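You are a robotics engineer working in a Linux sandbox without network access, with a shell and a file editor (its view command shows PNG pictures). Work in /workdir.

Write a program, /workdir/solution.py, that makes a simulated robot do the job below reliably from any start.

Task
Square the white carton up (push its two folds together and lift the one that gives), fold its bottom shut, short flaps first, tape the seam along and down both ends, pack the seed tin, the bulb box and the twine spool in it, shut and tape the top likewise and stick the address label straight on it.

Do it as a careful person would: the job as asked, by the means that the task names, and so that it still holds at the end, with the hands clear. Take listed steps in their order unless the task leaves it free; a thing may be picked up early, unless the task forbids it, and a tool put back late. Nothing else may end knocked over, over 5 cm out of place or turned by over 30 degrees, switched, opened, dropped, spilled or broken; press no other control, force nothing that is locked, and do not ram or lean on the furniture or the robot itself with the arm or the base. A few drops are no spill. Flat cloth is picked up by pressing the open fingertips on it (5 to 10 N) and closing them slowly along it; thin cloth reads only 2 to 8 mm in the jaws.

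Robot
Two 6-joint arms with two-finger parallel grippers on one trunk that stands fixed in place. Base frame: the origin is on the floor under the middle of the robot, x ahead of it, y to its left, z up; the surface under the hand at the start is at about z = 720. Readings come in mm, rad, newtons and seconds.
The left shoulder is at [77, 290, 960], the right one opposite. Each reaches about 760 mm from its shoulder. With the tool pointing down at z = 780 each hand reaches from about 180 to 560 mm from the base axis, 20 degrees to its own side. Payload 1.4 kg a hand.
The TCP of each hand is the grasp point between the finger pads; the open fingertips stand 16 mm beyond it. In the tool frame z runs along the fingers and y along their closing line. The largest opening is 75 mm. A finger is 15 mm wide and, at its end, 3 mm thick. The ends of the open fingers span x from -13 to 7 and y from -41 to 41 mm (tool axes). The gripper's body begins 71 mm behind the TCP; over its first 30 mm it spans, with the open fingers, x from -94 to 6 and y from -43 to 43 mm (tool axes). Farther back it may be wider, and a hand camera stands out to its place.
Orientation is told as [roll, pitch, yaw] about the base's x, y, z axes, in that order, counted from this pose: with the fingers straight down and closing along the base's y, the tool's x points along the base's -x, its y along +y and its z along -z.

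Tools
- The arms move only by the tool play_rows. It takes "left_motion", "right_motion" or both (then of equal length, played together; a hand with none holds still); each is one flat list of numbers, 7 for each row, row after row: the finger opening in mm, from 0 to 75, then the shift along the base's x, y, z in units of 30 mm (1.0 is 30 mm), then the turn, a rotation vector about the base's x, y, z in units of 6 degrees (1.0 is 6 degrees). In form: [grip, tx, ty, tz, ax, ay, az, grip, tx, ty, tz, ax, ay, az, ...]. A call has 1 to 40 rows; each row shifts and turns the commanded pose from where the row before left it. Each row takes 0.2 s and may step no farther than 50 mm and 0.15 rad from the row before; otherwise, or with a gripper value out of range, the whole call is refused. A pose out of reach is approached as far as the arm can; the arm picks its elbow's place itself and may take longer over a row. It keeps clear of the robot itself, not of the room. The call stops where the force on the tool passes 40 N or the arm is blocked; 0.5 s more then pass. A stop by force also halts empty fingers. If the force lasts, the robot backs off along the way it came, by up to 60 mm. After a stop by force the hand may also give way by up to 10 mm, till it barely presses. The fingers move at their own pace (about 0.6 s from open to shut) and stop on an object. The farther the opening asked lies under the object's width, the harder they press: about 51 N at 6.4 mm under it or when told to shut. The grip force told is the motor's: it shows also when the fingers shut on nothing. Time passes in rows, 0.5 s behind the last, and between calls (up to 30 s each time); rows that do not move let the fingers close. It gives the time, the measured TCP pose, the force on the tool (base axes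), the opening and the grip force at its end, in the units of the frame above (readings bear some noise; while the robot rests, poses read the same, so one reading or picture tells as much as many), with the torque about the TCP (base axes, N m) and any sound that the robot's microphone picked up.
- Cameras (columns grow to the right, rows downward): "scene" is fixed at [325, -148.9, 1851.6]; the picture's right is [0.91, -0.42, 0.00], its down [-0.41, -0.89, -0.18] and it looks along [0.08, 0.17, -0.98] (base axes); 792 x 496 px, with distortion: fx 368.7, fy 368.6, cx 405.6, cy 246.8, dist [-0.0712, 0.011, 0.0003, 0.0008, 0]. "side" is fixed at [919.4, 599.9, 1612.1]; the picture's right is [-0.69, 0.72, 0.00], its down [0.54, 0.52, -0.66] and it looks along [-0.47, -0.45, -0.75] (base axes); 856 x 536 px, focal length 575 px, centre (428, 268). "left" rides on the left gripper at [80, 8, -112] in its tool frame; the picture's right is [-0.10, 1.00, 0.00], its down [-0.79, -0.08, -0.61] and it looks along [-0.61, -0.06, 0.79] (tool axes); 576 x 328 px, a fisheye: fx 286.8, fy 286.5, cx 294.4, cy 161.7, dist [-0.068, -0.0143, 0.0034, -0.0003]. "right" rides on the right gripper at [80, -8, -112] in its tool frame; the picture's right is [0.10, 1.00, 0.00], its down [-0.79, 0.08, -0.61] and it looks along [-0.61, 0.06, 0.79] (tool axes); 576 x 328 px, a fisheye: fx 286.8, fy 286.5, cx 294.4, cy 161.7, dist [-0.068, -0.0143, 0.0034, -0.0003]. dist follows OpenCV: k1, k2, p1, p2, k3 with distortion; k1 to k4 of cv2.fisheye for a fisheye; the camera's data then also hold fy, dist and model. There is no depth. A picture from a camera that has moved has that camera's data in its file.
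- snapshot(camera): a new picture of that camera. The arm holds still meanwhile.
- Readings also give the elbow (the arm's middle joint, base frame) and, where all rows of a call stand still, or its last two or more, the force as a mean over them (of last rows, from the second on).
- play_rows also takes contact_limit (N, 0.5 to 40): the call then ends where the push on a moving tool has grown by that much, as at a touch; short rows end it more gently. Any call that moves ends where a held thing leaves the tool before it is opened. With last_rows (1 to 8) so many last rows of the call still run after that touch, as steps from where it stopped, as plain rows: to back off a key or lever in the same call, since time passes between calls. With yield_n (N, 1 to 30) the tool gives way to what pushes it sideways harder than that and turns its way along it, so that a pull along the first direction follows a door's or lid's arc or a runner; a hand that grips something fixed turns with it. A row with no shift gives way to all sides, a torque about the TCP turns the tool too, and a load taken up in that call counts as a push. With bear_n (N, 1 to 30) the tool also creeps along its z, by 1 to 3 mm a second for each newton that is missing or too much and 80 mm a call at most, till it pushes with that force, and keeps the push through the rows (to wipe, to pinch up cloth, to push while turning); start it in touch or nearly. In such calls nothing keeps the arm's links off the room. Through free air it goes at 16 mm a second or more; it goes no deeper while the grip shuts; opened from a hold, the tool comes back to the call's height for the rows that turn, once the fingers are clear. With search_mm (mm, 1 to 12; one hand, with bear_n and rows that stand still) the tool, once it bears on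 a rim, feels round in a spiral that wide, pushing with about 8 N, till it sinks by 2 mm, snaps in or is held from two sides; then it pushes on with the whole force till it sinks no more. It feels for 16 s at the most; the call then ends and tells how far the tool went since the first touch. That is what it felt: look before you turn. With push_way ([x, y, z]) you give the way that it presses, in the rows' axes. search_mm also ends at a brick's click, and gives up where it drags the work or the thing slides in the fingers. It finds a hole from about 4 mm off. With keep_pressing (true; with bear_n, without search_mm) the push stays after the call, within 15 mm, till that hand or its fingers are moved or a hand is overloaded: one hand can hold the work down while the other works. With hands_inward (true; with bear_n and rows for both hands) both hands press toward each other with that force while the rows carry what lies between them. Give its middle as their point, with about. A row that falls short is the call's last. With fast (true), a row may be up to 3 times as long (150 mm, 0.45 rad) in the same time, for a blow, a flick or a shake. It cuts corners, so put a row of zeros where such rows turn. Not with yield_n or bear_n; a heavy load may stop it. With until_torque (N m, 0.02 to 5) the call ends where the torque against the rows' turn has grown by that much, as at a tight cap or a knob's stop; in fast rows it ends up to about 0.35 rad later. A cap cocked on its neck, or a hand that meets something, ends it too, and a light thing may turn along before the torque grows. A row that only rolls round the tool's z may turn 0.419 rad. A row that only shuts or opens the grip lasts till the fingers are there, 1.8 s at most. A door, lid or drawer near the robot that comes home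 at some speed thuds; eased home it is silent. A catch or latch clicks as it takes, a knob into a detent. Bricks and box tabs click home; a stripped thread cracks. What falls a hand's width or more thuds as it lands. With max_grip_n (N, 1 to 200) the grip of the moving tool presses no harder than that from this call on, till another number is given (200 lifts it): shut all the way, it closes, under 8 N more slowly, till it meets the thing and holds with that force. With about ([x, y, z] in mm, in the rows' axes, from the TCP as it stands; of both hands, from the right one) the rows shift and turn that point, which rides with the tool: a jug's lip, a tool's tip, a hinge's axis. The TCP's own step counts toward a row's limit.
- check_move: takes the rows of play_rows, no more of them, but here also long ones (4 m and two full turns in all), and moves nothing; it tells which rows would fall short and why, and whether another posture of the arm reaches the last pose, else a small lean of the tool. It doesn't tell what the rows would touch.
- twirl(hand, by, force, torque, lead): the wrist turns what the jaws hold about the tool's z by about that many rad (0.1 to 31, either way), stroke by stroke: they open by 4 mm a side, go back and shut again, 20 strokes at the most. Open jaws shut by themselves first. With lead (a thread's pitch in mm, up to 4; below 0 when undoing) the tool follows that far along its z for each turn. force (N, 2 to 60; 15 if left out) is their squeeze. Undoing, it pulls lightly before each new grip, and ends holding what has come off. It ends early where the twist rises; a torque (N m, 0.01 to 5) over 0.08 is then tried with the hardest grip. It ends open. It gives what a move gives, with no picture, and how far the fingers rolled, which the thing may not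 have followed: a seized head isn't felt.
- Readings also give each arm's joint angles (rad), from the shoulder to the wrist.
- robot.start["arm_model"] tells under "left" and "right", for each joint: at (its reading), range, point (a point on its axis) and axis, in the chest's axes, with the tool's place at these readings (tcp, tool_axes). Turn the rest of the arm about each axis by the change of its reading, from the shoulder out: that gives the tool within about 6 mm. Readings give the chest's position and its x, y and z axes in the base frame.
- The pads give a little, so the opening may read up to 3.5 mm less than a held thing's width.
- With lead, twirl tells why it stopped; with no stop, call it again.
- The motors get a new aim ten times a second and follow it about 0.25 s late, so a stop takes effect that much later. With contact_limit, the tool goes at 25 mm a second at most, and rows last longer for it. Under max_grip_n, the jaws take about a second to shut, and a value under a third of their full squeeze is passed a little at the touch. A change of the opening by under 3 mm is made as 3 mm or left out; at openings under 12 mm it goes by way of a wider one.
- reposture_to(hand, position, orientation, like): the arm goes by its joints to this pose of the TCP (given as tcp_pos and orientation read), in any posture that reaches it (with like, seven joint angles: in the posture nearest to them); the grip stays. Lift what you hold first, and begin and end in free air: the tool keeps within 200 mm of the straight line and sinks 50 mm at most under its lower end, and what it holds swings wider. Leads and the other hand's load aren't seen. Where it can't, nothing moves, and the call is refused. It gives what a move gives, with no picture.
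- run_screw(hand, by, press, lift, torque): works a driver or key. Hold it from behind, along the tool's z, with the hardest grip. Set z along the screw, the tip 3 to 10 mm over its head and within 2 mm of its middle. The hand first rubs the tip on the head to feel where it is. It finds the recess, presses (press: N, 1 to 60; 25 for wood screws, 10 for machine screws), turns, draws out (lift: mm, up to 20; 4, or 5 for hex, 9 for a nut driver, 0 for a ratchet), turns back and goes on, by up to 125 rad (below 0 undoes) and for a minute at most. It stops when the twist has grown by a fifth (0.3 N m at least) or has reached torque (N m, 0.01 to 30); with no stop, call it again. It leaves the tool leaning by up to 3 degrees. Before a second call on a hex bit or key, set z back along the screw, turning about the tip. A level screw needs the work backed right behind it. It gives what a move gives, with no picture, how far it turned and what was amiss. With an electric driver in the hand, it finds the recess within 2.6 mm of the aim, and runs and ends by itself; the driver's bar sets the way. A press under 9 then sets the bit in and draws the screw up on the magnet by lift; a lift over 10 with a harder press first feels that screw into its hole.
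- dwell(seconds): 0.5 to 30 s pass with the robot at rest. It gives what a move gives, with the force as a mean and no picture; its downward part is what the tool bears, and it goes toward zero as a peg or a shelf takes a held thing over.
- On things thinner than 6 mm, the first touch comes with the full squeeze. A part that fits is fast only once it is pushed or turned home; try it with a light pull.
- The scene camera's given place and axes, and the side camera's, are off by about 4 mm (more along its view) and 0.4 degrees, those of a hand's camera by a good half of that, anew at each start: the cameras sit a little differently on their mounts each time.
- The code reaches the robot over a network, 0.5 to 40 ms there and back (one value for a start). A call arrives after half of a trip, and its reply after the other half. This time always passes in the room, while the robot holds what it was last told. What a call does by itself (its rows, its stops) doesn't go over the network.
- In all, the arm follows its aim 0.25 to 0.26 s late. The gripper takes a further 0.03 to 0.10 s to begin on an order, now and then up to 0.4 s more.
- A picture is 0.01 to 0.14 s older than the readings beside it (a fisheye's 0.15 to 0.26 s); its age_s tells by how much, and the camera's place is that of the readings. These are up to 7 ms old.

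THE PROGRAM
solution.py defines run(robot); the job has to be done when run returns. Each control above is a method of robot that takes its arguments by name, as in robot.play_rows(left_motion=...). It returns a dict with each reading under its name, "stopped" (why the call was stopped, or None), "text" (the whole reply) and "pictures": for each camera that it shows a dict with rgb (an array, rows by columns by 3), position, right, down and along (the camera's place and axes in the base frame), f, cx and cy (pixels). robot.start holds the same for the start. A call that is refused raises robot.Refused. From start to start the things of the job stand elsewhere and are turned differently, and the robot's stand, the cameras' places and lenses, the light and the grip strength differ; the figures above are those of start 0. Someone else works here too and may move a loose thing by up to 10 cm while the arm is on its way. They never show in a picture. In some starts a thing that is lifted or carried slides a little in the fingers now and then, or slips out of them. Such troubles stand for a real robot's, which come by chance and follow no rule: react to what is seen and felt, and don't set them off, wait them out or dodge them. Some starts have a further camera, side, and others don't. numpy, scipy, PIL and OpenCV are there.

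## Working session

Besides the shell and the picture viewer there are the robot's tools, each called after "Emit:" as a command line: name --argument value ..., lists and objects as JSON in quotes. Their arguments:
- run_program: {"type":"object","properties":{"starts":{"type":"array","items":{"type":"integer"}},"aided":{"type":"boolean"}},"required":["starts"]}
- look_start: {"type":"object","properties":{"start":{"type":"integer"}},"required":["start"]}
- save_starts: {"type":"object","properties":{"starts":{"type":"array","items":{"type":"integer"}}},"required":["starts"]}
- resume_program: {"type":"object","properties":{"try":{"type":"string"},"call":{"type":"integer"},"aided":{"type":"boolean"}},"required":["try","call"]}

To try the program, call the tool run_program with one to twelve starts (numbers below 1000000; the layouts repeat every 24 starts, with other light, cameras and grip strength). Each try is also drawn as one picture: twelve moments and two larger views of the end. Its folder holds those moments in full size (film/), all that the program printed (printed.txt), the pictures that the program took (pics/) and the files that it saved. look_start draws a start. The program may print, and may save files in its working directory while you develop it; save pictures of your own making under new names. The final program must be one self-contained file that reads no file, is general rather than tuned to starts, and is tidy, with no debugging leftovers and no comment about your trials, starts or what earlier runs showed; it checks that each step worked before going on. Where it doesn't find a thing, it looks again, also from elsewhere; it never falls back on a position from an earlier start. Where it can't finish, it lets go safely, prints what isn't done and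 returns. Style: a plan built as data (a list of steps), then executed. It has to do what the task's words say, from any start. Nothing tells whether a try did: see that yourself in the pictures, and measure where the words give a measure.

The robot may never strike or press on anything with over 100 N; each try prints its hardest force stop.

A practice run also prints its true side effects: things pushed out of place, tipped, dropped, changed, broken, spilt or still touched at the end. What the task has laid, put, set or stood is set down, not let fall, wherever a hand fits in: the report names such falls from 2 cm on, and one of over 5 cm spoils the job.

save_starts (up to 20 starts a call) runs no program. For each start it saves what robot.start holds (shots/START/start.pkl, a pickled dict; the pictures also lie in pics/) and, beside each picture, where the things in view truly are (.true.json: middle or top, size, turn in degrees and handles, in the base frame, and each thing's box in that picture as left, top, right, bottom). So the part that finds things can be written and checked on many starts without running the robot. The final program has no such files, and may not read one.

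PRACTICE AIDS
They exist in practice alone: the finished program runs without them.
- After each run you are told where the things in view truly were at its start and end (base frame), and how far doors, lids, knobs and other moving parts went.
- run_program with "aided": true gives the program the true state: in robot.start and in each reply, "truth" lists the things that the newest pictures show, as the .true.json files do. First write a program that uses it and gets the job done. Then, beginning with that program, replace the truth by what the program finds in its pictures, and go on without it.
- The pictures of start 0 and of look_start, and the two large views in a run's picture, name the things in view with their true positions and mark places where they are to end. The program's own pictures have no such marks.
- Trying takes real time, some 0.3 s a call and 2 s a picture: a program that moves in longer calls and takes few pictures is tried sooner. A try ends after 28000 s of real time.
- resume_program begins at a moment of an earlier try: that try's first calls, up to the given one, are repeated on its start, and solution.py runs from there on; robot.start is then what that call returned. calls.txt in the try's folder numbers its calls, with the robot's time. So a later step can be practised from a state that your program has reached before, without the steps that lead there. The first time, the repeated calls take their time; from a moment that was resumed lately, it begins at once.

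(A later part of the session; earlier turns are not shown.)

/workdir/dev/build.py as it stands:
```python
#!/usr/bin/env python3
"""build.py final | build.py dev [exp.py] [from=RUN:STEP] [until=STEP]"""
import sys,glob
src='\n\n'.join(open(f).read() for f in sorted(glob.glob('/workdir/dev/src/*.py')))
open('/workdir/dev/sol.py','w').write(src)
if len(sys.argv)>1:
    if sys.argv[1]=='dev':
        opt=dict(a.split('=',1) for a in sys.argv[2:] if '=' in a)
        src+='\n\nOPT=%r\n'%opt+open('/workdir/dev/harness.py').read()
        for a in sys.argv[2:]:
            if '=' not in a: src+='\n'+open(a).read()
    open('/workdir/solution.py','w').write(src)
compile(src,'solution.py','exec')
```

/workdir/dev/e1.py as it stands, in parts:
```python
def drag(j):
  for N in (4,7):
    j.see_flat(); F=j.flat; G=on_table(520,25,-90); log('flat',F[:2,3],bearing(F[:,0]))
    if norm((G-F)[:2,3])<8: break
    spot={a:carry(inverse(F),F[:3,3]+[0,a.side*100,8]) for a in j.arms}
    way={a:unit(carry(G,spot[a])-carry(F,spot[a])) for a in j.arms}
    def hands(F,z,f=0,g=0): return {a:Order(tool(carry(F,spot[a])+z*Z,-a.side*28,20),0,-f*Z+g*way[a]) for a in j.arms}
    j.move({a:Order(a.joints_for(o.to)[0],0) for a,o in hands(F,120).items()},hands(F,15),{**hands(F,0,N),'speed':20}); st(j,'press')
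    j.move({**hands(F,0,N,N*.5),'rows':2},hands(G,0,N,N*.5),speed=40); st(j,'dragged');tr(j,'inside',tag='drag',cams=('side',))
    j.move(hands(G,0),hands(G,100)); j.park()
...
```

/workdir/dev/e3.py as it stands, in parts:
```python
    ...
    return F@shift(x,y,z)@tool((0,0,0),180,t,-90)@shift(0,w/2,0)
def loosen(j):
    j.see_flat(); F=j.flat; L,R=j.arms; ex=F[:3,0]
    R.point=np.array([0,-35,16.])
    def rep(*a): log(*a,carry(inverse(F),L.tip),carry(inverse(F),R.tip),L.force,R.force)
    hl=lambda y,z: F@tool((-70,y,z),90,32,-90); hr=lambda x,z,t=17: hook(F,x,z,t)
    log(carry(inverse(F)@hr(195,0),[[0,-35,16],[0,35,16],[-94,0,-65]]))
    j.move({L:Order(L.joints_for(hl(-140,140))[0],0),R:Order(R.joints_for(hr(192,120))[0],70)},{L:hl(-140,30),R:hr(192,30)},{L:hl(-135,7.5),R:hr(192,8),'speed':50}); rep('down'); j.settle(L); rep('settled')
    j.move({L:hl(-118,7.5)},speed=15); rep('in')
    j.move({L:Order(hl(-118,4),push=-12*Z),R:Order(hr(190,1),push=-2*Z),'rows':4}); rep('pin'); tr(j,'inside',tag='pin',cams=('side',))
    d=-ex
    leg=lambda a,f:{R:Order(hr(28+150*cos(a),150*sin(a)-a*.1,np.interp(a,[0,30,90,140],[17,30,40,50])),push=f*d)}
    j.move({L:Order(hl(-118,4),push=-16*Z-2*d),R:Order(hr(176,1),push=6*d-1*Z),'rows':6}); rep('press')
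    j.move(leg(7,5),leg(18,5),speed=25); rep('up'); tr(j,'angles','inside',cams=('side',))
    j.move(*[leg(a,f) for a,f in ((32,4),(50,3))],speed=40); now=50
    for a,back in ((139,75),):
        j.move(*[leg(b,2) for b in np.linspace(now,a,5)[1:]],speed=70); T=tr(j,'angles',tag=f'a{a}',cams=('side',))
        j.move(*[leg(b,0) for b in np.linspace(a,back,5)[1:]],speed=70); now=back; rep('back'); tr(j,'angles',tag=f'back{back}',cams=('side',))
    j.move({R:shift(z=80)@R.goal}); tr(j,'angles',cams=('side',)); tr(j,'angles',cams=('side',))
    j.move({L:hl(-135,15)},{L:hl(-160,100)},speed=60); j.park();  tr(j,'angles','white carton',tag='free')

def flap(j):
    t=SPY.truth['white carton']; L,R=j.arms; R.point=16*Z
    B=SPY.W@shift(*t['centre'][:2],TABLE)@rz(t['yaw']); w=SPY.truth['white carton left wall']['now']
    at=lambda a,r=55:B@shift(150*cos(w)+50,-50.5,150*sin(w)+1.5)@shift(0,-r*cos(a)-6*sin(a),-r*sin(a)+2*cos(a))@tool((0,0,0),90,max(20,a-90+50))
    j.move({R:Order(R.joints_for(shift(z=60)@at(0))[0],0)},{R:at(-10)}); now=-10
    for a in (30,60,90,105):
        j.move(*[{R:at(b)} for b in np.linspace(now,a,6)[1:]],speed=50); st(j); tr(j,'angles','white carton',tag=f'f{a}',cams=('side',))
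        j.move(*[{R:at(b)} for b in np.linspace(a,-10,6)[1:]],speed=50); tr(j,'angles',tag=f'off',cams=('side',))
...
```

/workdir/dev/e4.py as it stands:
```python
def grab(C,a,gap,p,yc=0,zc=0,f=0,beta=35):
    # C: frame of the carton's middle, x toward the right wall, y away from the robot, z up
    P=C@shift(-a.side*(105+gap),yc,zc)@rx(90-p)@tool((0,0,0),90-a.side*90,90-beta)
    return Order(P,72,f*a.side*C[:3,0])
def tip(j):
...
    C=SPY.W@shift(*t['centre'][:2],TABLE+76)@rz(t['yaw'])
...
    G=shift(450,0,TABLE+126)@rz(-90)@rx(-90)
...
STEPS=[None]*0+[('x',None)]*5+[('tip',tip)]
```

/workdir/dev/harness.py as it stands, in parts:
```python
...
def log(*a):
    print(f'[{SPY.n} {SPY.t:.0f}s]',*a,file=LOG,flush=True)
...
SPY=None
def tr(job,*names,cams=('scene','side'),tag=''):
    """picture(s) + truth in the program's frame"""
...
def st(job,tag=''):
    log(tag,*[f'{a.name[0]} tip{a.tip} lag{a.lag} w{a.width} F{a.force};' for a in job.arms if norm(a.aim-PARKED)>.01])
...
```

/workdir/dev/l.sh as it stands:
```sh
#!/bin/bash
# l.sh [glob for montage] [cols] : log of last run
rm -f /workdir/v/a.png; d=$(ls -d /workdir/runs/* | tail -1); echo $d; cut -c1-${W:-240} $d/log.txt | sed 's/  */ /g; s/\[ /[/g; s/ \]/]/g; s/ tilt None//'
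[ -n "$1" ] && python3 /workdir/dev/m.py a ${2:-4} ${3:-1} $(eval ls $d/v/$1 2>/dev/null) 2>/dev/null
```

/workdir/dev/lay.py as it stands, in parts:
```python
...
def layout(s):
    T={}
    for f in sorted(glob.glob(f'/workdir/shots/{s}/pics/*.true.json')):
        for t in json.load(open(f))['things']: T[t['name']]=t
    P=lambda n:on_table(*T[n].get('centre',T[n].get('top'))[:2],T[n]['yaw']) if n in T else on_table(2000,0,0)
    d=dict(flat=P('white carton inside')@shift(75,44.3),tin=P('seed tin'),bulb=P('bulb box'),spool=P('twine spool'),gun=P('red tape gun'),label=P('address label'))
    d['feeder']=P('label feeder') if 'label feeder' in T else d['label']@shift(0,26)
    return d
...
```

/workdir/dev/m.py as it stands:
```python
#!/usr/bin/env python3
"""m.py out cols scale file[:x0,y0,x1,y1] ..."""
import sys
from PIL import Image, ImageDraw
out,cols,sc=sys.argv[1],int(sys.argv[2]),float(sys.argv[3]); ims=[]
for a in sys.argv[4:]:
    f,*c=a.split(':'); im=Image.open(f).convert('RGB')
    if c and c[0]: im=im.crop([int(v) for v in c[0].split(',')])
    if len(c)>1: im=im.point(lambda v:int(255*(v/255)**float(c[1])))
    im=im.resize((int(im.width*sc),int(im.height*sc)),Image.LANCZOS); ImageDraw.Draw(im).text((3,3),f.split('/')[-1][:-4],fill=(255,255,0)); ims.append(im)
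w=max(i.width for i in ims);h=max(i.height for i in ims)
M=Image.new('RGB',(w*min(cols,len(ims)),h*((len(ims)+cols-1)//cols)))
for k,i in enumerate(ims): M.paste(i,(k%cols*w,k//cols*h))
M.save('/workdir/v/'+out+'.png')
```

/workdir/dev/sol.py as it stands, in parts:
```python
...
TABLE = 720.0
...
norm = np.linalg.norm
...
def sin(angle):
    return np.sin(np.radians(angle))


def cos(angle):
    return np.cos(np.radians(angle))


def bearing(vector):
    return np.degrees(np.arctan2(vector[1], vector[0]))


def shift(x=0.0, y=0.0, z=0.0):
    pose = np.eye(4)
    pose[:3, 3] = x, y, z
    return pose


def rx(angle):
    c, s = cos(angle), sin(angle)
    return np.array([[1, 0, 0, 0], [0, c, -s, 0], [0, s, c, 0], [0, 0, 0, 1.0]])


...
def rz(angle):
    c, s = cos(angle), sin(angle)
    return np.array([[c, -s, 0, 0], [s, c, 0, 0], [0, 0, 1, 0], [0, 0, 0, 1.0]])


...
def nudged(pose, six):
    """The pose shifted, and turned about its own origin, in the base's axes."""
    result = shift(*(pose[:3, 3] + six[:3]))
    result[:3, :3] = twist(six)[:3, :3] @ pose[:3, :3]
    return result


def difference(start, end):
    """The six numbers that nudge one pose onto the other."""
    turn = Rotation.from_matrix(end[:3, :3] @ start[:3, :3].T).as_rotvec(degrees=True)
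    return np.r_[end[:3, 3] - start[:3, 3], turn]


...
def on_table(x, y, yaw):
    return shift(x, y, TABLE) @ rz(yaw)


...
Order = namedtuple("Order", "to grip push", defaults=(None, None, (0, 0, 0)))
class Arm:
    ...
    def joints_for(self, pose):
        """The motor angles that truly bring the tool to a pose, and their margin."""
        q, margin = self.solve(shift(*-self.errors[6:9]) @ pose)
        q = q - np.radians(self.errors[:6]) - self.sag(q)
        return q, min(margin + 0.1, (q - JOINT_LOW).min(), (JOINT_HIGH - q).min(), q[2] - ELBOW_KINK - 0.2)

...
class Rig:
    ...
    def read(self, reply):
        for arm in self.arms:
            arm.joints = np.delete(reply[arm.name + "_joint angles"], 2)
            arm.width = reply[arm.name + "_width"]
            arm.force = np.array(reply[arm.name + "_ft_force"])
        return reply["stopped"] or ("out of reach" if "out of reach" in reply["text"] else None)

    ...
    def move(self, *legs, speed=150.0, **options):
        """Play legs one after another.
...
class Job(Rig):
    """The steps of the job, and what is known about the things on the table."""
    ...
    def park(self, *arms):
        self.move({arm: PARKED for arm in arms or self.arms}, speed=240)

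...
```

Emit:
resume_program --try "033_start9" --call 86 --aided true

```text
start 9: the program ran to its end; ended at 150 s after 15 calls; force stops 0; side effects: none; picture: runs/037_start9/film.png
truly, at the start (base frame, mm): white carton middle [463.0, 48.0, 722.0], turned -80.0 degrees; seed tin middle [467.0, -377.0, 734.0], turned -94.0 degrees; white carton inside top [419.0, 40.0, 798.0], turned -80.0 degrees; bulb box middle [556.0, -482.0, 740.0], turned -179.0 degrees; twine spool middle [499.0, 547.0, 740.0], turned 79.0 degrees; address label middle [635.0, -251.0, 795.0], turned -99.0 degrees; red tape gun middle [598.0, 292.0, 749.0], turned 7.0 degrees
truly, at the end (base frame, mm): white carton middle [508.0, 80.0, 739.0], turned -92.0 degrees; seed tin middle [467.0, -377.0, 734.0], turned -94.0 degrees; bulb box middle [556.0, -482.0, 740.0], turned -179.0 degrees; twine spool middle [499.0, 547.0, 740.0], turned 79.0 degrees; address label middle [635.0, -251.0, 795.0], turned -99.0 degrees; white carton back wall middle [507.0, 45.0, 889.0], turned to 93.7 degrees (shut 90.0, open 0.0); white carton left wall middle [510.0, 168.0, 832.0], turned to 86.3 degrees (shut 90.0, open 0.0); white carton back bottom flap middle [418.0, 47.0, 889.0], turned to 0.0 degrees (shut 90.0, open 0.0); white carton left bottom flap middle [425.0, 169.0, 832.0], turned to 1.3 degrees (shut 90.0, open 0.0); white carton back top flap middle [596.0, 43.0, 889.0], turned to 0.1 degrees (shut 90.0, open 0.0); white carton left top flap middle [595.0, 165.0, 832.0], turned to -0.0 degrees (shut 90.0, open 0.0); white carton right wall middle [504.0, -43.0, 796.0], turned to 86.3 degrees (shut 90.0, open 0.0); white carton right bottom flap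 middle [420.0, -41.0, 796.0], turned to 0.0 degrees (shut 90.0, open 0.0); white carton right top flap middle [589.0, -45.0, 796.0], turned to 0.0 degrees (shut 90.0, open 0.0); white carton front bottom flap middle [419.0, 82.0, 740.0], turned to 1.1 degrees (shut 90.0, open 0.0); white carton front top flap middle [596.0, 77.0, 740.0], turned to 0.9 degrees (shut 90.0, open 0.0)
truly, parts that move: white carton left wall turns from 90 (shut) to 0 (open) degrees: 78.7 at the start, 78.7 to 120.7 on the way, 86.3 at the end; white carton back wall turns from 90 (shut) to 0 (open) degrees: 101.3 at the start, 59.3 to 101.3 on the way, 93.7 at the end; white carton right wall turns from 90 (shut) to 0 (open) degrees: 78.7 at the start, 78.7 to 120.7 on the way, 86.3 at the end; white carton left bottom flap turns from 90 (shut) to 0 (open) degrees: 1.3 at the start, 1.3 to 1.3 on the way, 1.3 at the end; white carton back bottom flap turns from 90 (shut) to 0 (open) degrees: 0 at the start, 0 to 0 on the way, 0 at the end; white carton right bottom flap turns from 90 (shut) to 0 (open) degrees: 0 at the start, 0 to 0 on the way, 0 at the end; white carton left top flap turns from 90 (shut) to 0 (open) degrees: 0 at the start, 0 to 0 on the way, -0 at the end; white carton back top flap turns from 90 (shut) to 0 (open) degrees: 0 at the start, 0 to 0.1 on the way, 0.1 at the end
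```

```bash
cd /workdir && dev/l.sh '00[2-9]*' 4 .7 | tail -n +5 | head -24
```

```text
[91 144s] #1 held bw=90.5 lb=1.3 lw=89.5 rw=89.5 | white carton [530.9 74.2 722.] yaw -92.0 tilt 0 [720.0, 723.0]
[92 146s] up l tip[521.5 200.4 908.] lag[-0.8 -1. 2.9] w72.4 F[-1.2 5.3 -2.7]; r tip[516.2 -17.8 902.3] lag[-3.1 7.4 8.6] w72.2 F[-0.1 -8.8 -4.1];
[93 146s] #2 up bw=86.8 lb=1.3 lw=93.2 rw=93.2 | white carton [524.9 90.2 801.] yaw -92.0 tilt 4 [792.0, 810.0]
[94 147s] 0 l tip[520.6 200.1 906.6] lag[0.1 -0.6 4.4] w72.4 F[-0.4 5.7 -3.2]; r tip[515.8 -18. 900.6] lag[-2.6 7.7 10.3] w72.2 F[0. -8.4 -5.3];
[95 147s] #3 turn bw=86.6 lb=1.3 lw=93.4 rw=93.4 | white carton [523.9 90.2 800.] yaw -92.0 tilt 4 [790.0, 809.0]
[96 148s] 0.5 l tip[519.2 199. 910.9] lag[-0.7 -4.8 0.7] w72.4 F[-0.4 7.5 -4.]; r tip[512.4 -19.9 905.1] lag[-1.2 4.2 6.8] w72.2 F[-1.7 -6.6 -4.4];
[97 148s] #4 turn bw=86.6 lb=1.3 lw=93.4 rw=93.4 | white carton [513.9 87.2 803.] yaw -92.0 tilt 7 [790.0, 816.0]
[98 149s] 1 l tip[514.6 177.6 919.7] lag[1.7 11.3 -7.7] w72.4 F[-0.2 1.4 -2.7]; r tip[499.2 -8.6 909.2] lag[10.2 -12.4 3.4] w72.2 F[-0.5 -2.9 -4.9];
[99 149s] #5 turn bw=59.5 fb=1.1 lb=1.3 lw=120.5 rw=120.5 | white carton [507.9 74.2 771.] yaw -96.0 tilt 28 [720.0, 823.0]
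[100 150s] 1.5 l tip[504.1 163.2 915.5] lag[10. 20.5 -3.2] w72.4 F[-0.9 0.5 -4.3]; r tip[494.3 2.9 929.5] lag[13.4 -29.1 -16.5] w72.2 F[-0.5 0.3 -4.6];
[101 150s] #6 turn bw=92 fb=1.1 ft=0.9 lb=1.3 lw=88 rw=88 | white carton [501.9 80.2 742.] yaw -92.0 tilt 11 [720.0, 765.0]
[101 150s] == end 6
```

```bash
cd /workdir && python3 - <<'EOF'
s=open('/workdir/dev/e4.py').read()
a=s.index("def tip"); b=s.index("STEPS")
s=s[:a]+'''def tip(j):
  for attempt in range(3):
    T=tr(j,'white carton','angles'); t=T['white carton']; L,R=j.arms; R.point=16*Z
    if t['tilt']>45: return
    C=SPY.W@shift(*t['centre'][:2],TABLE+76)@rz(t['yaw'])
    both=lambda C,gap,f=0,dx=0:{a:grab(C@shift(dx),a,gap,24,0,8,f) for a in j.arms}
    j.move({a:Order(a.joints_for(shift(z=160)@o.to)[0],72) for a,o in both(C,50,dx=16).items()})
    j.move(both(C,40,dx=16),{**both(C,3,dx=16),'speed':40},{**both(C,0,6,dx=16),'rows':4}); st(j,'held'); C=C@shift(16)
    G=shift(450,0,TABLE+126)@rz(-90)@rx(-90)
    for u in (0,10,20,30,45,60,75,90):
        P=nudged(C,difference(C,G)*u/90); P[2,3]=TABLE+76*cos(u)+127*sin(u)+22
        j.move(both(P,0,6),speed=50); log(u,L.lag,R.lag); tr(j,'angles','white carton',tag='turn',cams=('side',))
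        if norm(L.tip-R.tip)<195: break
    else: P=shift(z=4)@G; j.move(both(P,0,6),speed=20)
    j.move({**both(P,0,0),'rows':3},both(P,45),speed=30); tr(j,'angles','white carton',tag='set',cams=('side',))
    j.move(both(shift(-20,0,30)@P,80)); j.park()
'''+s[b:]
open('/workdir/dev/e4.py','w').write(s)
EOF
python3 dev/build.py dev dev/e4.py from=033_start9:5
```

```text
(no output)
```

Emit:
resume_program --try "033_start9" --call 86 --aided true

```text
start 9: the program ran to its end; ended at 176 s after 28 calls; force stops 0; side effects: none; picture: runs/038_start9/film.png
truly, at the start (base frame, mm): white carton middle [463.0, 48.0, 722.0], turned -80.0 degrees; seed tin middle [467.0, -377.0, 734.0], turned -94.0 degrees; white carton inside top [419.0, 40.0, 798.0], turned -80.0 degrees; bulb box middle [556.0, -482.0, 740.0], turned -179.0 degrees; twine spool middle [499.0, 547.0, 740.0], turned 79.0 degrees; address label middle [635.0, -251.0, 795.0], turned -99.0 degrees; red tape gun middle [598.0, 292.0, 749.0], turned 7.0 degrees
truly, at the end (base frame, mm): white carton middle [373.0, 106.0, 722.0], turned -61.0 degrees; seed tin middle [467.0, -377.0, 734.0], turned -94.0 degrees; white carton inside top [334.0, 84.0, 798.0], turned -61.0 degrees; bulb box middle [556.0, -482.0, 740.0], turned -179.0 degrees; twine spool middle [499.0, 547.0, 740.0], turned 79.0 degrees; address label middle [635.0, -251.0, 795.0], turned -99.0 degrees; white carton back wall middle [420.0, 18.0, 838.0], turned to 131.5 degrees (shut 90.0, open 0.0); white carton back bottom flap middle [342.0, -24.0, 838.0], turned to -0.9 degrees (shut 90.0, open 0.0); white carton back top flap middle [498.0, 61.0, 837.0], turned to 1.5 degrees (shut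 90.0, open 0.0); white carton right wall middle [448.0, -32.0, 779.0], turned to 48.5 degrees (shut 90.0, open 0.0); white carton right bottom flap middle [373.0, -72.0, 779.0], turned to 1.2 degrees (shut 90.0, open 0.0); white carton right top flap middle [522.0, 9.0, 778.0], turned to -0.0 degrees (shut 90.0, open 0.0); white carton left wall middle [346.0, 155.0, 781.0], turned to 48.5 degrees (shut 90.0, open 0.0); white carton left bottom flap middle [271.0, 114.0, 781.0], turned to 1.0 degrees (shut 90.0, open 0.0); white carton left top flap middle [420.0, 196.0, 782.0], turned to -1.3 degrees (shut 90.0, open 0.0); white carton front bottom flap middle [295.0, 63.0, 722.0], turned to 0.6 degrees (shut 90.0, open 0.0)
truly, parts that move: white carton left wall turns from 90 (shut) to 0 (open) degrees: 78.7 at the start, 34.9 to 90 on the way, 48.5 at the end; white carton back wall turns from 90 (shut) to 0 (open) degrees: 101.3 at the start, 90 to 145.2 on the way, 131.5 at the end; white carton right wall turns from 90 (shut) to 0 (open) degrees: 78.7 at the start, 34.9 to 90 on the way, 48.5 at the end; white carton left bottom flap turns from 90 (shut) to 0 (open) degrees: 1.3 at the start, 1 to 1.3 on the way, 1 at the end; white carton back bottom flap turns from 90 (shut) to 0 (open) degrees: 0 at the start, -1.3 to 0.1 on the way, -0.9 at the end; white carton right bottom flap turns from 90 (shut) to 0 (open) degrees: 0 at the start, 0 to 4 on the way, 1.2 at the end; white carton left top flap turns from 90 (shut) to 0 (open) degrees: 0 at the start, -1.8 to 0 on the way, -1.3 at the end; white carton right top flap turns from 90 (shut) to 0 (open) degrees: -0 at the start, -0 to -0 on the way, -0 at the end
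EXC
```

```bash
cd /workdir && dev/l.sh '*__s*' 4 .8 | head -50
```

```text
/workdir/runs/038_start9
[86 131s] == step 5 tip
[88 131s] #0 | white carton [526.9 94.2 722.] yaw -92.0 tilt 0 [720.0, 724.0]
[90 144s] held l tip[534.5 189.3 809.] lag[-4.4 -6.2 -5.] w72.2 F[0.8 9.2 2.2]; r tip[527.7 -31.1 808.9] lag[-5.2 4.3 -4.9] w70.2 F[-3.8 -9.5 4.9];
[91 145s] 0 [-0.5 -4.4 6.9] [-2. 6.1 6.]
[92 145s] #1 turn bw=90 lb=1.3 lw=90 rw=90 | white carton [522.9 76.2 731.] yaw -91.0 tilt 1 [727.0, 734.0]
[93 147s] 10 [-6.3 -5.1 -5.4] [-1.3 2.6 3.1]
[94 147s] #2 turn bw=92.8 ft=1.2 lb=1.3 lw=87.2 rw=87.2 | white carton [510.9 73.2 722.] yaw -92.0 tilt 0 [720.0, 723.0]
[95 148s] 20 [-5.1 -2.5 -6.7] [0.4 3.9 9.1]
[96 148s] #3 turn bw=99.6 ft=1.2 lb=1.3 lw=80.4 rw=80.4 | white carton [514.9 74.2 725.] yaw -90.0 tilt 2 [720.0, 731.0]
[97 150s] 30 [-5.1 2.7 -9.] [-3.5 -0.3 -1.6]
[98 150s] #4 turn bw=114.5 fb=1.2 lb=1.3 lw=65.5 rb=1.2 rw=65.5 | white carton [511.9 86.2 738.] yaw -88.0 tilt 9 [720.0, 755.0]
[99 151s] 45 [-0.9 4.6 -3.9] [-7.3 -10.5 -13.7]
[100 151s] #5 turn bw=124.6 fb=1.2 lb=1.3 lw=55.4 rb=4 rw=55.4 | white carton [478.9 91.2 758.] yaw -83.0 tilt 16 [723.0, 792.0]
[101 153s] 60 [-3.1 4.1 -5.7] [-5.6 -9.8 -10.3]
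[102 153s] #6 turn bw=131.2 fb=1.2 lb=1.3 lt=-1 lw=48.8 rb=3.5 rw=48.8 | white carton [439.9 99.3 776.] yaw -81.0 tilt 22 [738.0, 813.0]
[103 155s] 75 [-1.7 5.5 -6.4] [-3.7 -8.7 -5.5]
[104 155s] #7 turn bb=-1.1 bw=141.6 fb=0.9 lb=1.1 lt=-1.7 lw=38.4 rb=3.5 rw=38.4 | white carton [398.9 110.3 799.] yaw -78.0 tilt 35 [757.0, 841.0]
[105 156s] 90 [7.5 6.4 -6.8] [-2.8 -7.6 -4.4]
[106 156s] #8 turn bb=-1.3 bw=145.2 fb=0.8 lb=1 lt=-1.7 lw=34.9 rb=3.5 rw=34.9 | white carton [372.9 103.3 804.] yaw -73.0 tilt 40 [764.0, 843.0]
[109 162s] #9 set bb=-0.9 bt=1.5 bw=131.5 lb=1 lt=-1.3 lw=48.5 rb=1.2 rw=48.5 | white carton [366.9 107.3 722.] yaw -61.0 tilt 0 [720.0, 723.0]
[113 168s] #10 | white carton [366.9 107.3 722.] yaw -61.0 tilt 0 [720.0, 723.0]
[114 176s] EXC ['File "solution.py", line 300, in follow', 'path = np.array([self.aim] + self.leg(self.aim, self.aim if order.to is None else order.to, count))', 'File "solution.py", line 288, in leg', 'raise Failed(f"the {self.name} hand c
```

View /workdir/v/a.png

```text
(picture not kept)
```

```bash
cd /workdir && python3 - <<'EOF'
import sys; sys.path.insert(0,'dev')
from lay import *
for s in range(24):
    L=layout(s); print(s,*[f"{k[:3]} {v[0,3]:.0f},{v[1,3]:.0f},{bearing(v[:,0]):.0f}" for k,v in L.items() if k!='label'])
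a=open('dev/e1.py').read(); b=open('dev/e3.py').read(); c=open('dev/e4.py').read()
s=a[:a.index('def loosen')].replace('on_table(520,25,-90)','on_table(520,40,-90)')+b[:b.index('def flap')]+c[:c.index('STEPS')].replace('range(3)','range(1)')+"    tr(j,'white carton','angles',tag='end')\nSTEPS=[('begin',Job.begin),('cal',Job.calibrate_arms),('gauge',gauge),('drag',drag),('loosen',loosen),('tip',tip)]\n"
open('dev/e5.py','w').write(s)
EOF
python3 dev/build.py dev dev/e5.py
```

```text
0 fla 480,-19,-87 tin 485,-249,23 bul 499,-374,75 spo 468,494,86 gun 597,334,7 fee 708,-258,-96
1 fla 483,18,-101 tin 368,-335,-170 bul 335,-456,-159 spo 312,447,-155 gun 464,304,10 fee 531,-320,-90
2 fla 510,19,-78 tin 529,-301,159 bul 563,-451,-104 spo 387,560,30 gun 575,375,7 fee 681,-254,-115
3 fla 509,-61,-97 tin 460,-340,32 bul 483,-466,-84 spo 425,387,-47 gun 2000,0,0 fee 678,-391,-118
4 fla 478,36,-79 tin 451,-280,61 bul 578,-450,148 spo 512,491,147 gun 549,337,4 fee 577,-254,-90
5 fla 496,-73,-82 tin 451,-375,19 bul 495,-510,-162 spo 426,403,-136 gun 633,241,11 fee 653,-389,-114
6 fla 421,51,-96 tin 413,-216,-72 bul 447,-394,91 spo 469,547,65 gun 2000,0,0 fee 547,-245,-105
7 fla 518,-22,-87 tin 326,-227,20 bul 345,-427,106 spo 397,501,-17 gun 530,327,21 fee 571,-334,-88
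8 fla 511,18,-85 tin 451,-278,120 bul 532,-479,95 spo 502,512,-156 gun 2000,0,0 fee 591,-290,-101
9 fla 476,-26,-80 tin 467,-377,-94 bul 556,-482,-179 spo 499,547,79 gun 598,292,7 fee 661,-255,-99
10 fla 528,22,9 tin 441,-344,-172 bul 530,-476,168 spo 412,457,-125 gun 542,273,18 fee 515,-207,-99
11 fla 490,28,-99 tin 407,-241,67 bul 490,-412,-3 spo 489,561,123 gun 565,354,17 fee 620,-217,-58
12 fla 446,-56,-93 tin 394,-359,-97 bul 353,-528,-63 spo 355,427,58 gun 495,256,-3 fee 580,-299,-61
13 fla 400,-75,-92 tin 359,-512,-133 bul 345,-626,168 spo 380,401,134 gun 442,209,9 fee 579,-375,-79
14 fla 513,82,-73 tin 431,-195,-176 bul 476,-299,103 spo 468,534,74 gun 577,402,6 fee 617,-248,-105
15 fla 479,-22,-108 tin 386,-279,-1 bul 480,-520,-143 spo 379,464,-179 gun 513,306,8 fee 600,-283,-105
16 fla 396,-45,-95 tin 374,-306,46 bul 465,-540,153 spo 395,365,92 gun 489,243,-1 fee 553,-316,-89
17 fla 529,0,-90 tin 461,-280,97 bul 460,-417,90 spo 387,478,-53 gun 564,304,10 fee 631,-320,-90
18 fla 488,-6,-117 tin 384,-275,5 bul 438,-444,-64 spo 426,423,-83 gun 565,283,4 fee 574,-283,-106
19 fla 509,30,-86 tin 418,-224,-169 bul 420,-497,85 spo 372,350,73 gun 578,308,2 fee 629,-346,-91
20 fla 512,72,-75 tin 421,-210,130 bul 541,-355,-1 spo 385,500,27 gun 2000,0,0 fee 653,-197,-64
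21 fla 525,93,-12 tin 434,-164,99 bul 419,-459,-116 spo 430,461,-89 gun 514,304,10 fee 599,-246,-122
22 fla 473,-59,-120 tin 417,-321,-76 bul 399,-470,-121 spo 445,415,30 gun 593,272,-9 fee 622,-327,-64
23 fla 504,32,-83 tin 450,-228,-32 bul 457,-389,77 spo 480,551,27 gun 556,345,12 fee 608,-265,-66
```

Emit:
run_program --starts '[0,2,17]' --aided true

```text
start 0: the program ran to its end; ended at 189 s after 113 calls; force stops 0; side effects: none; picture: runs/039_start0/film.png
truly, at the start (base frame, mm): white carton middle [476.0, 57.0, 722.0], turned -87.0 degrees; seed tin middle [485.0, -249.0, 734.0], turned 23.0 degrees; white carton inside top [432.0, 54.0, 798.0], turned -87.0 degrees; bulb box middle [499.0, -374.0, 740.0], turned 75.0 degrees; twine spool middle [468.0, 494.0, 740.0], turned 86.0 degrees; address label middle [682.0, -255.0, 795.0], turned -96.0 degrees; white carton back bottom flap middle [395.0, -98.0, 731.0], turned to 0.0 degrees (shut 90.0, open 0.0); white carton back wall middle [484.0, -93.0, 731.0], turned to 178.0 degrees (shut 90.0, open 0.0); white carton left bottom flap middle [390.0, 82.0, 728.0], turned to 0.0 degrees (shut 90.0, open 0.0); white carton front bottom flap middle [388.0, 52.0, 722.0], turned to 0.0 degrees (shut 90.0, open 0.0); white carton back top flap middle [572.0, -89.0, 731.0], turned to 0.0 degrees (shut 90.0, open 0.0); white carton left wall middle [475.0, 87.0, 728.0], turned to 2.0 degrees (shut 90.0, open 0.0); white carton left top flap middle [560.0, 91.0, 728.0], turned to 0.0 degrees (shut 90.0, open 0.0); white carton front top flap middle [565.0, 61.0, 722.0], turned to 0.0 degrees (shut 90.0, open 0.0); label feeder middle [708.0, -258.0, 757.0], turned -96.0 degrees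; red tape gun middle [597.0, 334.0, 749.0], turned 7.0 degrees
truly, at the end (base frame, mm): white carton middle [477.0, 129.0, 722.0], turned -84.0 degrees; seed tin middle [485.0, -249.0, 734.0], turned 23.0 degrees; white carton inside top [433.0, 124.0, 798.0], turned -84.0 degrees; bulb box middle [499.0, -374.0, 740.0], turned 75.0 degrees; twine spool middle [468.0, 494.0, 740.0], turned 86.0 degrees; address label middle [682.0, -255.0, 795.0], turned -96.0 degrees; white carton left bottom flap middle [384.0, 198.0, 794.0], turned to 0.0 degrees (shut 90.0, open 0.0); white carton left wall middle [468.0, 207.0, 794.0], turned to 68.0 degrees (shut 90.0, open 0.0)
truly, parts that move: white carton back bottom flap turns from 90 (shut) to 0 (open) degrees: 0 at the start, 0 to 0.2 on the way, 0.2 at the end; white carton back wall turns from 90 (shut) to 0 (open) degrees: 178 at the start, 45 to 178 on the way, 112 at the end; white carton left bottom flap turns from 90 (shut) to 0 (open) degrees: 0 at the start, 0 to 0 on the way, 0 at the end; white carton front bottom flap turns from 90 (shut) to 0 (open) degrees: 0 at the start, 0 to 0.2 on the way, 0.2 at the end; white carton back top flap turns from 90 (shut) to 0 (open) degrees: 0 at the start, 0 to 0.2 on the way, 0.2 at the end; white carton left wall turns from 90 (shut) to 0 (open) degrees: 2 at the start, 2 to 135 on the way, 68 at the end; white carton left top flap turns from 90 (shut) to 0 (open) degrees: 0 at the start, 0 to 0 on the way, -0 at the end; white carton front top flap turns from 90 (shut) to 0 (open) degrees: 0 at the start, 0 to 1.2 on the way, 1 at the end

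start 2: the program ran to its end; ended at 175 s after 108 calls; force stops 0; side effects: none; picture: runs/039_start2/film.png
truly, at the start (base frame, mm): seed tin middle [529.0, -301.0, 734.0], turned 159.0 degrees; white carton inside top [451.0, 83.0, 798.0], turned -78.0 degrees; bulb box middle [563.0, -451.0, 740.0], turned -104.0 degrees; twine spool middle [387.0, 560.0, 740.0], turned 30.0 degrees; address label middle [658.0, -243.0, 795.0], turned -115.0 degrees; white carton left bottom flap middle [405.0, 104.0, 728.0], turned to 0.0 degrees (shut 90.0, open 0.0); white carton front bottom flap middle [408.0, 74.0, 722.0], turned to 0.0 degrees (shut 90.0, open 0.0); white carton back bottom flap middle [440.0, -73.0, 731.0], turned to 0.0 degrees (shut 90.0, open 0.0); white carton left wall middle [488.0, 122.0, 728.0], turned to 2.0 degrees (shut 90.0, open 0.0); white carton back wall middle [527.0, -54.0, 731.0], turned to 178.0 degrees (shut 90.0, open 0.0); white carton left top flap middle [571.0, 140.0, 728.0], turned to 0.0 degrees (shut 90.0, open 0.0); white carton front top flap middle [581.0, 112.0, 722.0], turned to 0.0 degrees (shut 90.0, open 0.0); white carton back top flap middle [614.0, -35.0, 731.0], turned to 0.0 degrees (shut 90.0, open 0.0); label feeder middle [681.0, -254.0, 757.0], turned -115.0 degrees; red tape gun middle [575.0, 375.0, 749.0], turned 7.0 degrees
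truly, at the end (base frame, mm): seed tin middle [529.0, -301.0, 734.0], turned 159.0 degrees; white carton inside top [438.0, 113.0, 798.0], turned -87.0 degrees; bulb box middle [563.0, -451.0, 740.0], turned -104.0 degrees; twine spool middle [387.0, 560.0, 740.0], turned 30.0 degrees; address label middle [658.0, -243.0, 795.0], turned -115.0 degrees
truly, parts that move: white carton left bottom flap turns from 90 (shut) to 0 (open) degrees: 0 at the start, 0 to 0.2 on the way, 0.2 at the end; white carton front bottom flap turns from 90 (shut) to 0 (open) degrees: 0 at the start, -0.1 to 1.2 on the way, 1 at the end; white carton back bottom flap turns from 90 (shut) to 0 (open) degrees: 0 at the start, 0 to 0.1 on the way, 0.1 at the end; white carton left wall turns from 90 (shut) to 0 (open) degrees: 2 at the start, 2 to 135 on the way, 66.4 at the end; white carton back wall turns from 90 (shut) to 0 (open) degrees: 178 at the start, 45 to 178 on the way, 113.6 at the end; white carton left top flap turns from 90 (shut) to 0 (open) degrees: 0 at the start, -0.3 to 0 on the way, -0.3 at the end; white carton front top flap turns from 90 (shut) to 0 (open) degrees: 0 at the start, 0 to 1.1 on the way, 0.9 at the end; white carton back top flap turns from 90 (shut) to 0 (open) degrees: 0 at the start, 0 to 0.1 on the way, 0.1 at the end

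start 17: the program ran to its end; ended at 185 s after 109 calls; force stops 0; side effects: none; picture: runs/039_start17/film.png
truly, at the start (base frame, mm): seed tin middle [461.0, -280.0, 734.0], turned 97.0 degrees; white carton inside top [485.0, 75.0, 798.0], turned -90.0 degrees; bulb box middle [460.0, -417.0, 740.0], turned 90.0 degrees; twine spool middle [387.0, 478.0, 740.0], turned -53.0 degrees; address label middle [605.0, -320.0, 795.0], turned -90.0 degrees; white carton left bottom flap middle [445.0, 105.0, 728.0], turned to 0.0 degrees (shut 90.0, open 0.0); white carton front bottom flap middle [441.0, 75.0, 722.0], turned to 0.0 degrees (shut 90.0, open 0.0); white carton left wall middle [530.0, 105.0, 728.0], turned to 2.0 degrees (shut 90.0, open 0.0); red tape gun middle [564.0, 304.0, 749.0], turned 10.0 degrees; white carton back bottom flap middle [441.0, -75.0, 731.0], turned to 0.0 degrees (shut 90.0, open 0.0); white carton left top flap middle [615.0, 105.0, 728.0], turned to 0.0 degrees (shut 90.0, open 0.0); white carton front top flap middle [619.0, 75.0, 722.0], turned to 0.0 degrees (shut 90.0, open 0.0); white carton right bottom flap middle [445.0, -105.0, 724.0], turned to -0.0 degrees (shut 90.0, open 0.0); white carton back wall middle [530.0, -75.0, 731.0], turned to 178.0 degrees (shut 90.0, open 0.0); white carton right wall middle [530.0, -105.0, 724.0], turned to 2.0 degrees (shut 90.0, open 0.0); white carton back top flap middle [619.0, -75.0, 731.0], turned to 0.0 degrees (shut 90.0, open 0.0)
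truly, at the end (base frame, mm): white carton middle [488.0, 107.0, 722.0], turned -92.0 degrees; seed tin middle [461.0, -280.0, 734.0], turned 97.0 degrees; white carton inside top [443.0, 108.0, 798.0], turned -92.0 degrees; bulb box middle [460.0, -417.0, 740.0], turned 90.0 degrees; twine spool middle [387.0, 478.0, 740.0], turned -53.0 degrees; address label middle [605.0, -320.0, 795.0], turned -90.0 degrees; white carton left bottom flap middle [406.0, 187.0, 794.0], turned to 0.0 degrees (shut 90.0, open 0.0)
truly, parts that move: white carton left bottom flap turns from 90 (shut) to 0 (open) degrees: 0 at the start, 0 to 0 on the way, 0 at the end; white carton front bottom flap turns from 90 (shut) to 0 (open) degrees: 0 at the start, 0 to 1 on the way, 1 at the end; white carton left wall turns from 90 (shut) to 0 (open) degrees: 2 at the start, 2 to 135 on the way, 67.2 at the end; white carton back bottom flap turns from 90 (shut) to 0 (open) degrees: 0 at the start, 0 to 0.1 on the way, 0.1 at the end; white carton left top flap turns from 90 (shut) to 0 (open) degrees: 0 at the start, 0 to 0 on the way, -0 at the end; white carton front top flap turns from 90 (shut) to 0 (open) degrees: 0 at the start, 0 to 1 on the way, 1 at the end; white carton right bottom flap turns from 90 (shut) to 0 (open) degrees: -0 at the start, -0 to 1.3 on the way, 1.3 at the end; white carton back wall turns from 90 (shut) to 0 (open) degrees: 178 at the start, 45 to 178 on the way, 112.8 at the end
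```

```bash
cd /workdir && for d in runs/039*; do echo $d; grep -E '#|EXC|TEXT|STOP|==' $d/log.txt | cut -c1-170 | sed 's/  */ /g; s/bw=[0-9.]* //; s/rw=[0-9.]* //' | tail -n +6; done
```

```text
runs/039_start0
[63 109s] #1 drag | inside [476.3 106.7 798. ] yaw -88.0 tilt None 
[65 116s] == step 4 loosen
[78 135s] #2 pin | inside [483.3 108.7 799. ] yaw -91.0 tilt None 
[81 140s] #3 lw=15.1 | inside [483.3 109.7 799. ] yaw -91.0 tilt None 
[84 147s] #4 a139 lw=135 rw=135
[85 150s] TEXT ['the left forearm leant on something, up to 5 N']
[86 150s] #5 back75 lw=78.6
[88 152s] #6 lw=78.5
[89 152s] #7 lw=78.5
[93 160s] #8 free | white carton [535.2 136.8 722. ] yaw -93.0 tilt 0 [720.0, 723.0]
[93 160s] == step 5 tip
[95 160s] #9 | white carton [535.2 136.8 722. ] yaw -93.0 tilt 0 [720.0, 723.0]
[99 174s] #10 turn lw=90.6 | white carton [529.2 119.8 728. ] yaw -92.0 tilt 2 [722.0, 733.0]
[101 176s] #11 turn lw=87.8 | white carton [514.3 113.7 722. ] yaw -93.0 tilt 0 [720.0, 723.0]
[103 177s] #12 turn ft=1.1 lw=80.6 | white carton [515.3 109.7 726. ] yaw -91.0 tilt 2 [720.0, 731.0]
[105 178s] #13 turn ft=1.1 lw=63.9 rb=0.9 | white carton [514.2 121.7 737. ] yaw -90.0 tilt 9 [720.0, 755.0]
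[107 180s] #14 turn ft=1.2 lw=66.2 rb=1.3 | white carton [486.2 119.7 741. ] yaw -84.0 tilt 10 [720.0, 761.0]
[109 183s] #15 set ft=1 lw=68 rb=1.3 | white carton [481.2 136.7 722. ] yaw -84.0 tilt 0 [720.0, 723.0]
[113 189s] #16 end lw=68 | white carton [481.2 136.7 722. ] yaw -84.0 tilt 0 [720.0, 723.0]
[113 189s] == end 6
runs/039_start17
[63 109s] #1 drag | inside [481.8 104.6 798. ] yaw -90.0 tilt None 
[65 116s] == step 4 loosen
[74 131s] #2 pin | inside [484.8 105.6 799. ] yaw -91.0 tilt None 
[77 136s] #3 lw=13.8 | inside [484.8 106.6 799. ] yaw -91.0 tilt None 
[80 143s] #4 a139 lw=135 rw=135
[82 146s] #5 back75 lw=79.3 rw=79.3
[84 148s] #6 lw=79 rw=79
[85 148s] #7 lw=79 rw=79
[89 156s] #8 free | white carton [531.8 107.7 722. ] yaw -91.0 tilt 0 [720.0, 724.0]
[89 156s] == step 5 tip
[91 156s] #9 | white carton [531.8 107.7 722. ] yaw -91.0 tilt 0 [720.0, 724.0]
[95 170s] #10 turn lw=90.4 rw=90.4
[97 172s] #11 turn ft=1 lw=87.6 rb=0.6 rw=87.6
[99 173s] #12 turn ft=1 lw=77.8 rb=0.6 rw=77.8
[101 174s] #13 turn fb=1 ft=1 lw=63.6 rb=1 rw=63.6
[103 176s] #14 turn fb=1 ft=1 lw=67.2 rb=1.3 rw=67.2
[105 179s] #15 set ft=1 lw=67.2 rb=1.3 rw=67.2
[109 185s] #16 end | white carton [484.8 118.6 722. ] yaw -92.0 tilt 0 [720.0, 723.0]
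[109 185s] == end 6
runs/039_start2
[60 99s] == step 4 loosen
[73 120s] #1 pin | inside [487.8 113.3 799. ] yaw -93.0 tilt None 
[76 124s] #2 lw=15.8 | inside [487.8 113.3 799. ] yaw -93.0 tilt None 
[79 132s] #3 a139 lw=135 rw=135
[81 135s] #4 back75 lw=80 rw=80
[83 136s] #5 lw=79.6 rw=79.6
[84 136s] #6 lw=79.6 rw=79.6
[88 145s] #7 free | white carton [531.8 111.6 722. ] yaw -93.0 tilt 0 [720.0, 724.0]
[88 145s] == step 5 tip
[90 145s] #8 | white carton [531.8 111.6 722. ] yaw -93.0 tilt 0 [720.0, 724.0]
[94 159s] #9 turn lw=91.4 | white carton [529.9 95.6 735. ] yaw -92.0 tilt 2 [729.0, 740.0]
[96 161s] #10 turn ft=1.1 lw=88.9 | white carton [518. 89.5 722. ] yaw -93.0 tilt 0 [720.0, 724.0]
[98 163s] #11 turn fb=1.2 lw=78.2 | white carton [519.9 93.5 728. ] yaw -91.0 tilt 3 [720.0, 736.0]
[100 164s] #12 turn fb=1.2 ft=1.1 lw=62.5 rb=1.3 rw=62.5
[102 166s] #13 turn fb=1 ft=1 lw=67.7 rb=1.1 rw=67.7
[104 169s] #14 set fb=1 ft=0.9 lw=66.4 rb=1.1 rw=66.4
[108 175s] #15 end
[108 175s] == end 6
```

```bash
cd /workdir && sed -i "s/,0,6,dx/,0,14,dx/; s/both(P,0,6)/both(P,0,14)/g; s/tr(j,'angles','white carton',tag='turn',cams=('side',))/tr(j,'angles','white carton',tag='turn')/" dev/e5.py && python3 dev/build.py dev dev/e5.py from=039_start0:5
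```

```text
(no output)
```

Emit:
resume_program --try "039_start0" --call 93 --aided true

```text
start 0: the program ran to its end; ended at 189 s after 22 calls; force stops 0; side effects: none; picture: runs/040_start0/film.png
truly, at the start (base frame, mm): white carton middle [476.0, 57.0, 722.0], turned -87.0 degrees; seed tin middle [485.0, -249.0, 734.0], turned 23.0 degrees; white carton inside top [432.0, 54.0, 798.0], turned -87.0 degrees; bulb box middle [499.0, -374.0, 740.0], turned 75.0 degrees; twine spool middle [468.0, 494.0, 740.0], turned 86.0 degrees; address label middle [682.0, -255.0, 795.0], turned -96.0 degrees; white carton back bottom flap middle [395.0, -98.0, 731.0], turned to 0.0 degrees (shut 90.0, open 0.0); white carton back wall middle [484.0, -93.0, 731.0], turned to 178.0 degrees (shut 90.0, open 0.0); white carton left bottom flap middle [390.0, 82.0, 728.0], turned to 0.0 degrees (shut 90.0, open 0.0); white carton front bottom flap middle [388.0, 52.0, 722.0], turned to 0.0 degrees (shut 90.0, open 0.0); white carton back top flap middle [572.0, -89.0, 731.0], turned to 0.0 degrees (shut 90.0, open 0.0); white carton left wall middle [475.0, 87.0, 728.0], turned to 2.0 degrees (shut 90.0, open 0.0); white carton left top flap middle [560.0, 91.0, 728.0], turned to 0.0 degrees (shut 90.0, open 0.0); white carton front top flap middle [565.0, 61.0, 722.0], turned to 0.0 degrees (shut 90.0, open 0.0); label feeder middle [708.0, -258.0, 757.0], turned -96.0 degrees; red tape gun middle [597.0, 334.0, 749.0], turned 7.0 degrees
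truly, at the end (base frame, mm): white carton middle [521.0, 172.0, 722.0], turned -98.0 degrees; seed tin middle [485.0, -249.0, 734.0], turned 23.0 degrees; white carton inside top [477.0, 178.0, 798.0], turned -98.0 degrees; bulb box middle [499.0, -374.0, 740.0], turned 75.0 degrees; twine spool middle [468.0, 494.0, 740.0], turned 86.0 degrees; address label middle [682.0, -255.0, 795.0], turned -96.0 degrees; white carton left bottom flap middle [446.0, 248.0, 787.0], turned to 0.2 degrees (shut 90.0, open 0.0)
truly, parts that move: white carton back bottom flap turns from 90 (shut) to 0 (open) degrees: 0 at the start, -0.7 to 0.2 on the way, -0.6 at the end; white carton back wall turns from 90 (shut) to 0 (open) degrees: 178 at the start, 45 to 178 on the way, 124 at the end; white carton left bottom flap turns from 90 (shut) to 0 (open) degrees: 0 at the start, 0 to 0.2 on the way, 0.2 at the end; white carton front bottom flap turns from 90 (shut) to 0 (open) degrees: 0 at the start, 0 to 1.2 on the way, 1 at the end; white carton back top flap turns from 90 (shut) to 0 (open) degrees: 0 at the start, 0 to 0.1 on the way, 0.1 at the end; white carton left wall turns from 90 (shut) to 0 (open) degrees: 2 at the start, 2 to 135 on the way, 56 at the end; white carton left top flap turns from 90 (shut) to 0 (open) degrees: 0 at the start, 0 to 0 on the way, -0 at the end; white carton front top flap turns from 90 (shut) to 0 (open) degrees: 0 at the start, 0 to 1.1 on the way, 0.9 at the end
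```

```bash
cd /workdir && dev/l.sh '00[1-6]*side* 01*' 4 .7 | head -50
```

```text
/workdir/runs/040_start0
[93 160s] == step 5 tip
[95 160s] #0 | white carton [535.2 136.8 722.] yaw -93.0 tilt 0 [720.0, 723.0]
[97 173s] held l tip[540.9 227.8 809.5] lag[-1.3 -2.2 -5.7] w72.4 F[0.7 16. 4.2]; r tip[534. 15.7 811.2] lag[-5. 0.2 -7.3] w69.8 F[-3.7 -15.7 5.4];
[98 174s] 0 [3.9 -1.4 5.6] [-1.2 1.8 8.9]
[100 174s] #1 turn bw=89.1 lw=90.9 rw=90.9 | white carton [526.2 120.8 727.] yaw -92.0 tilt 3 [721.0, 734.0]
[101 176s] 10 [-8.5 -6.7 -6.3] [4.5 -7.1 1.4]
[103 176s] #2 turn bw=90.5 lw=89.5 rw=89.5 | white carton [520.3 113.7 722.] yaw -95.0 tilt 0 [720.0, 723.0]
[104 177s] 20 [-12.4 -3.4 -14.2] [9.2 -6.7 8.6]
[106 177s] #3 turn bw=98.3 fb=1.2 lw=81.7 | white carton [518.3 114.7 722.] yaw -95.0 tilt 0 [720.0, 724.0]
[107 179s] 30 [15.7 46.6 -20.5] [25.4 -52.6 -26.3]
[109 179s] #4 turn bb=-0.7 bw=148.2 fb=1.1 ft=1.1 lw=31.8 rb=1 | white carton [519.2 177.7 761.] yaw -102.0 tilt 22 [720.0, 802.0]
[111 182s] #5 set bb=-0.6 bw=124 fb=1 ft=0.9 lw=56 rb=0.9 | white carton [525.2 179.8 722.] yaw -98.0 tilt 0 [720.0, 723.0]
[115 188s] #6 end | white carton [525.2 179.8 722.] yaw -98.0 tilt 0 [720.0, 723.0]
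[115 188s] == end 6
```

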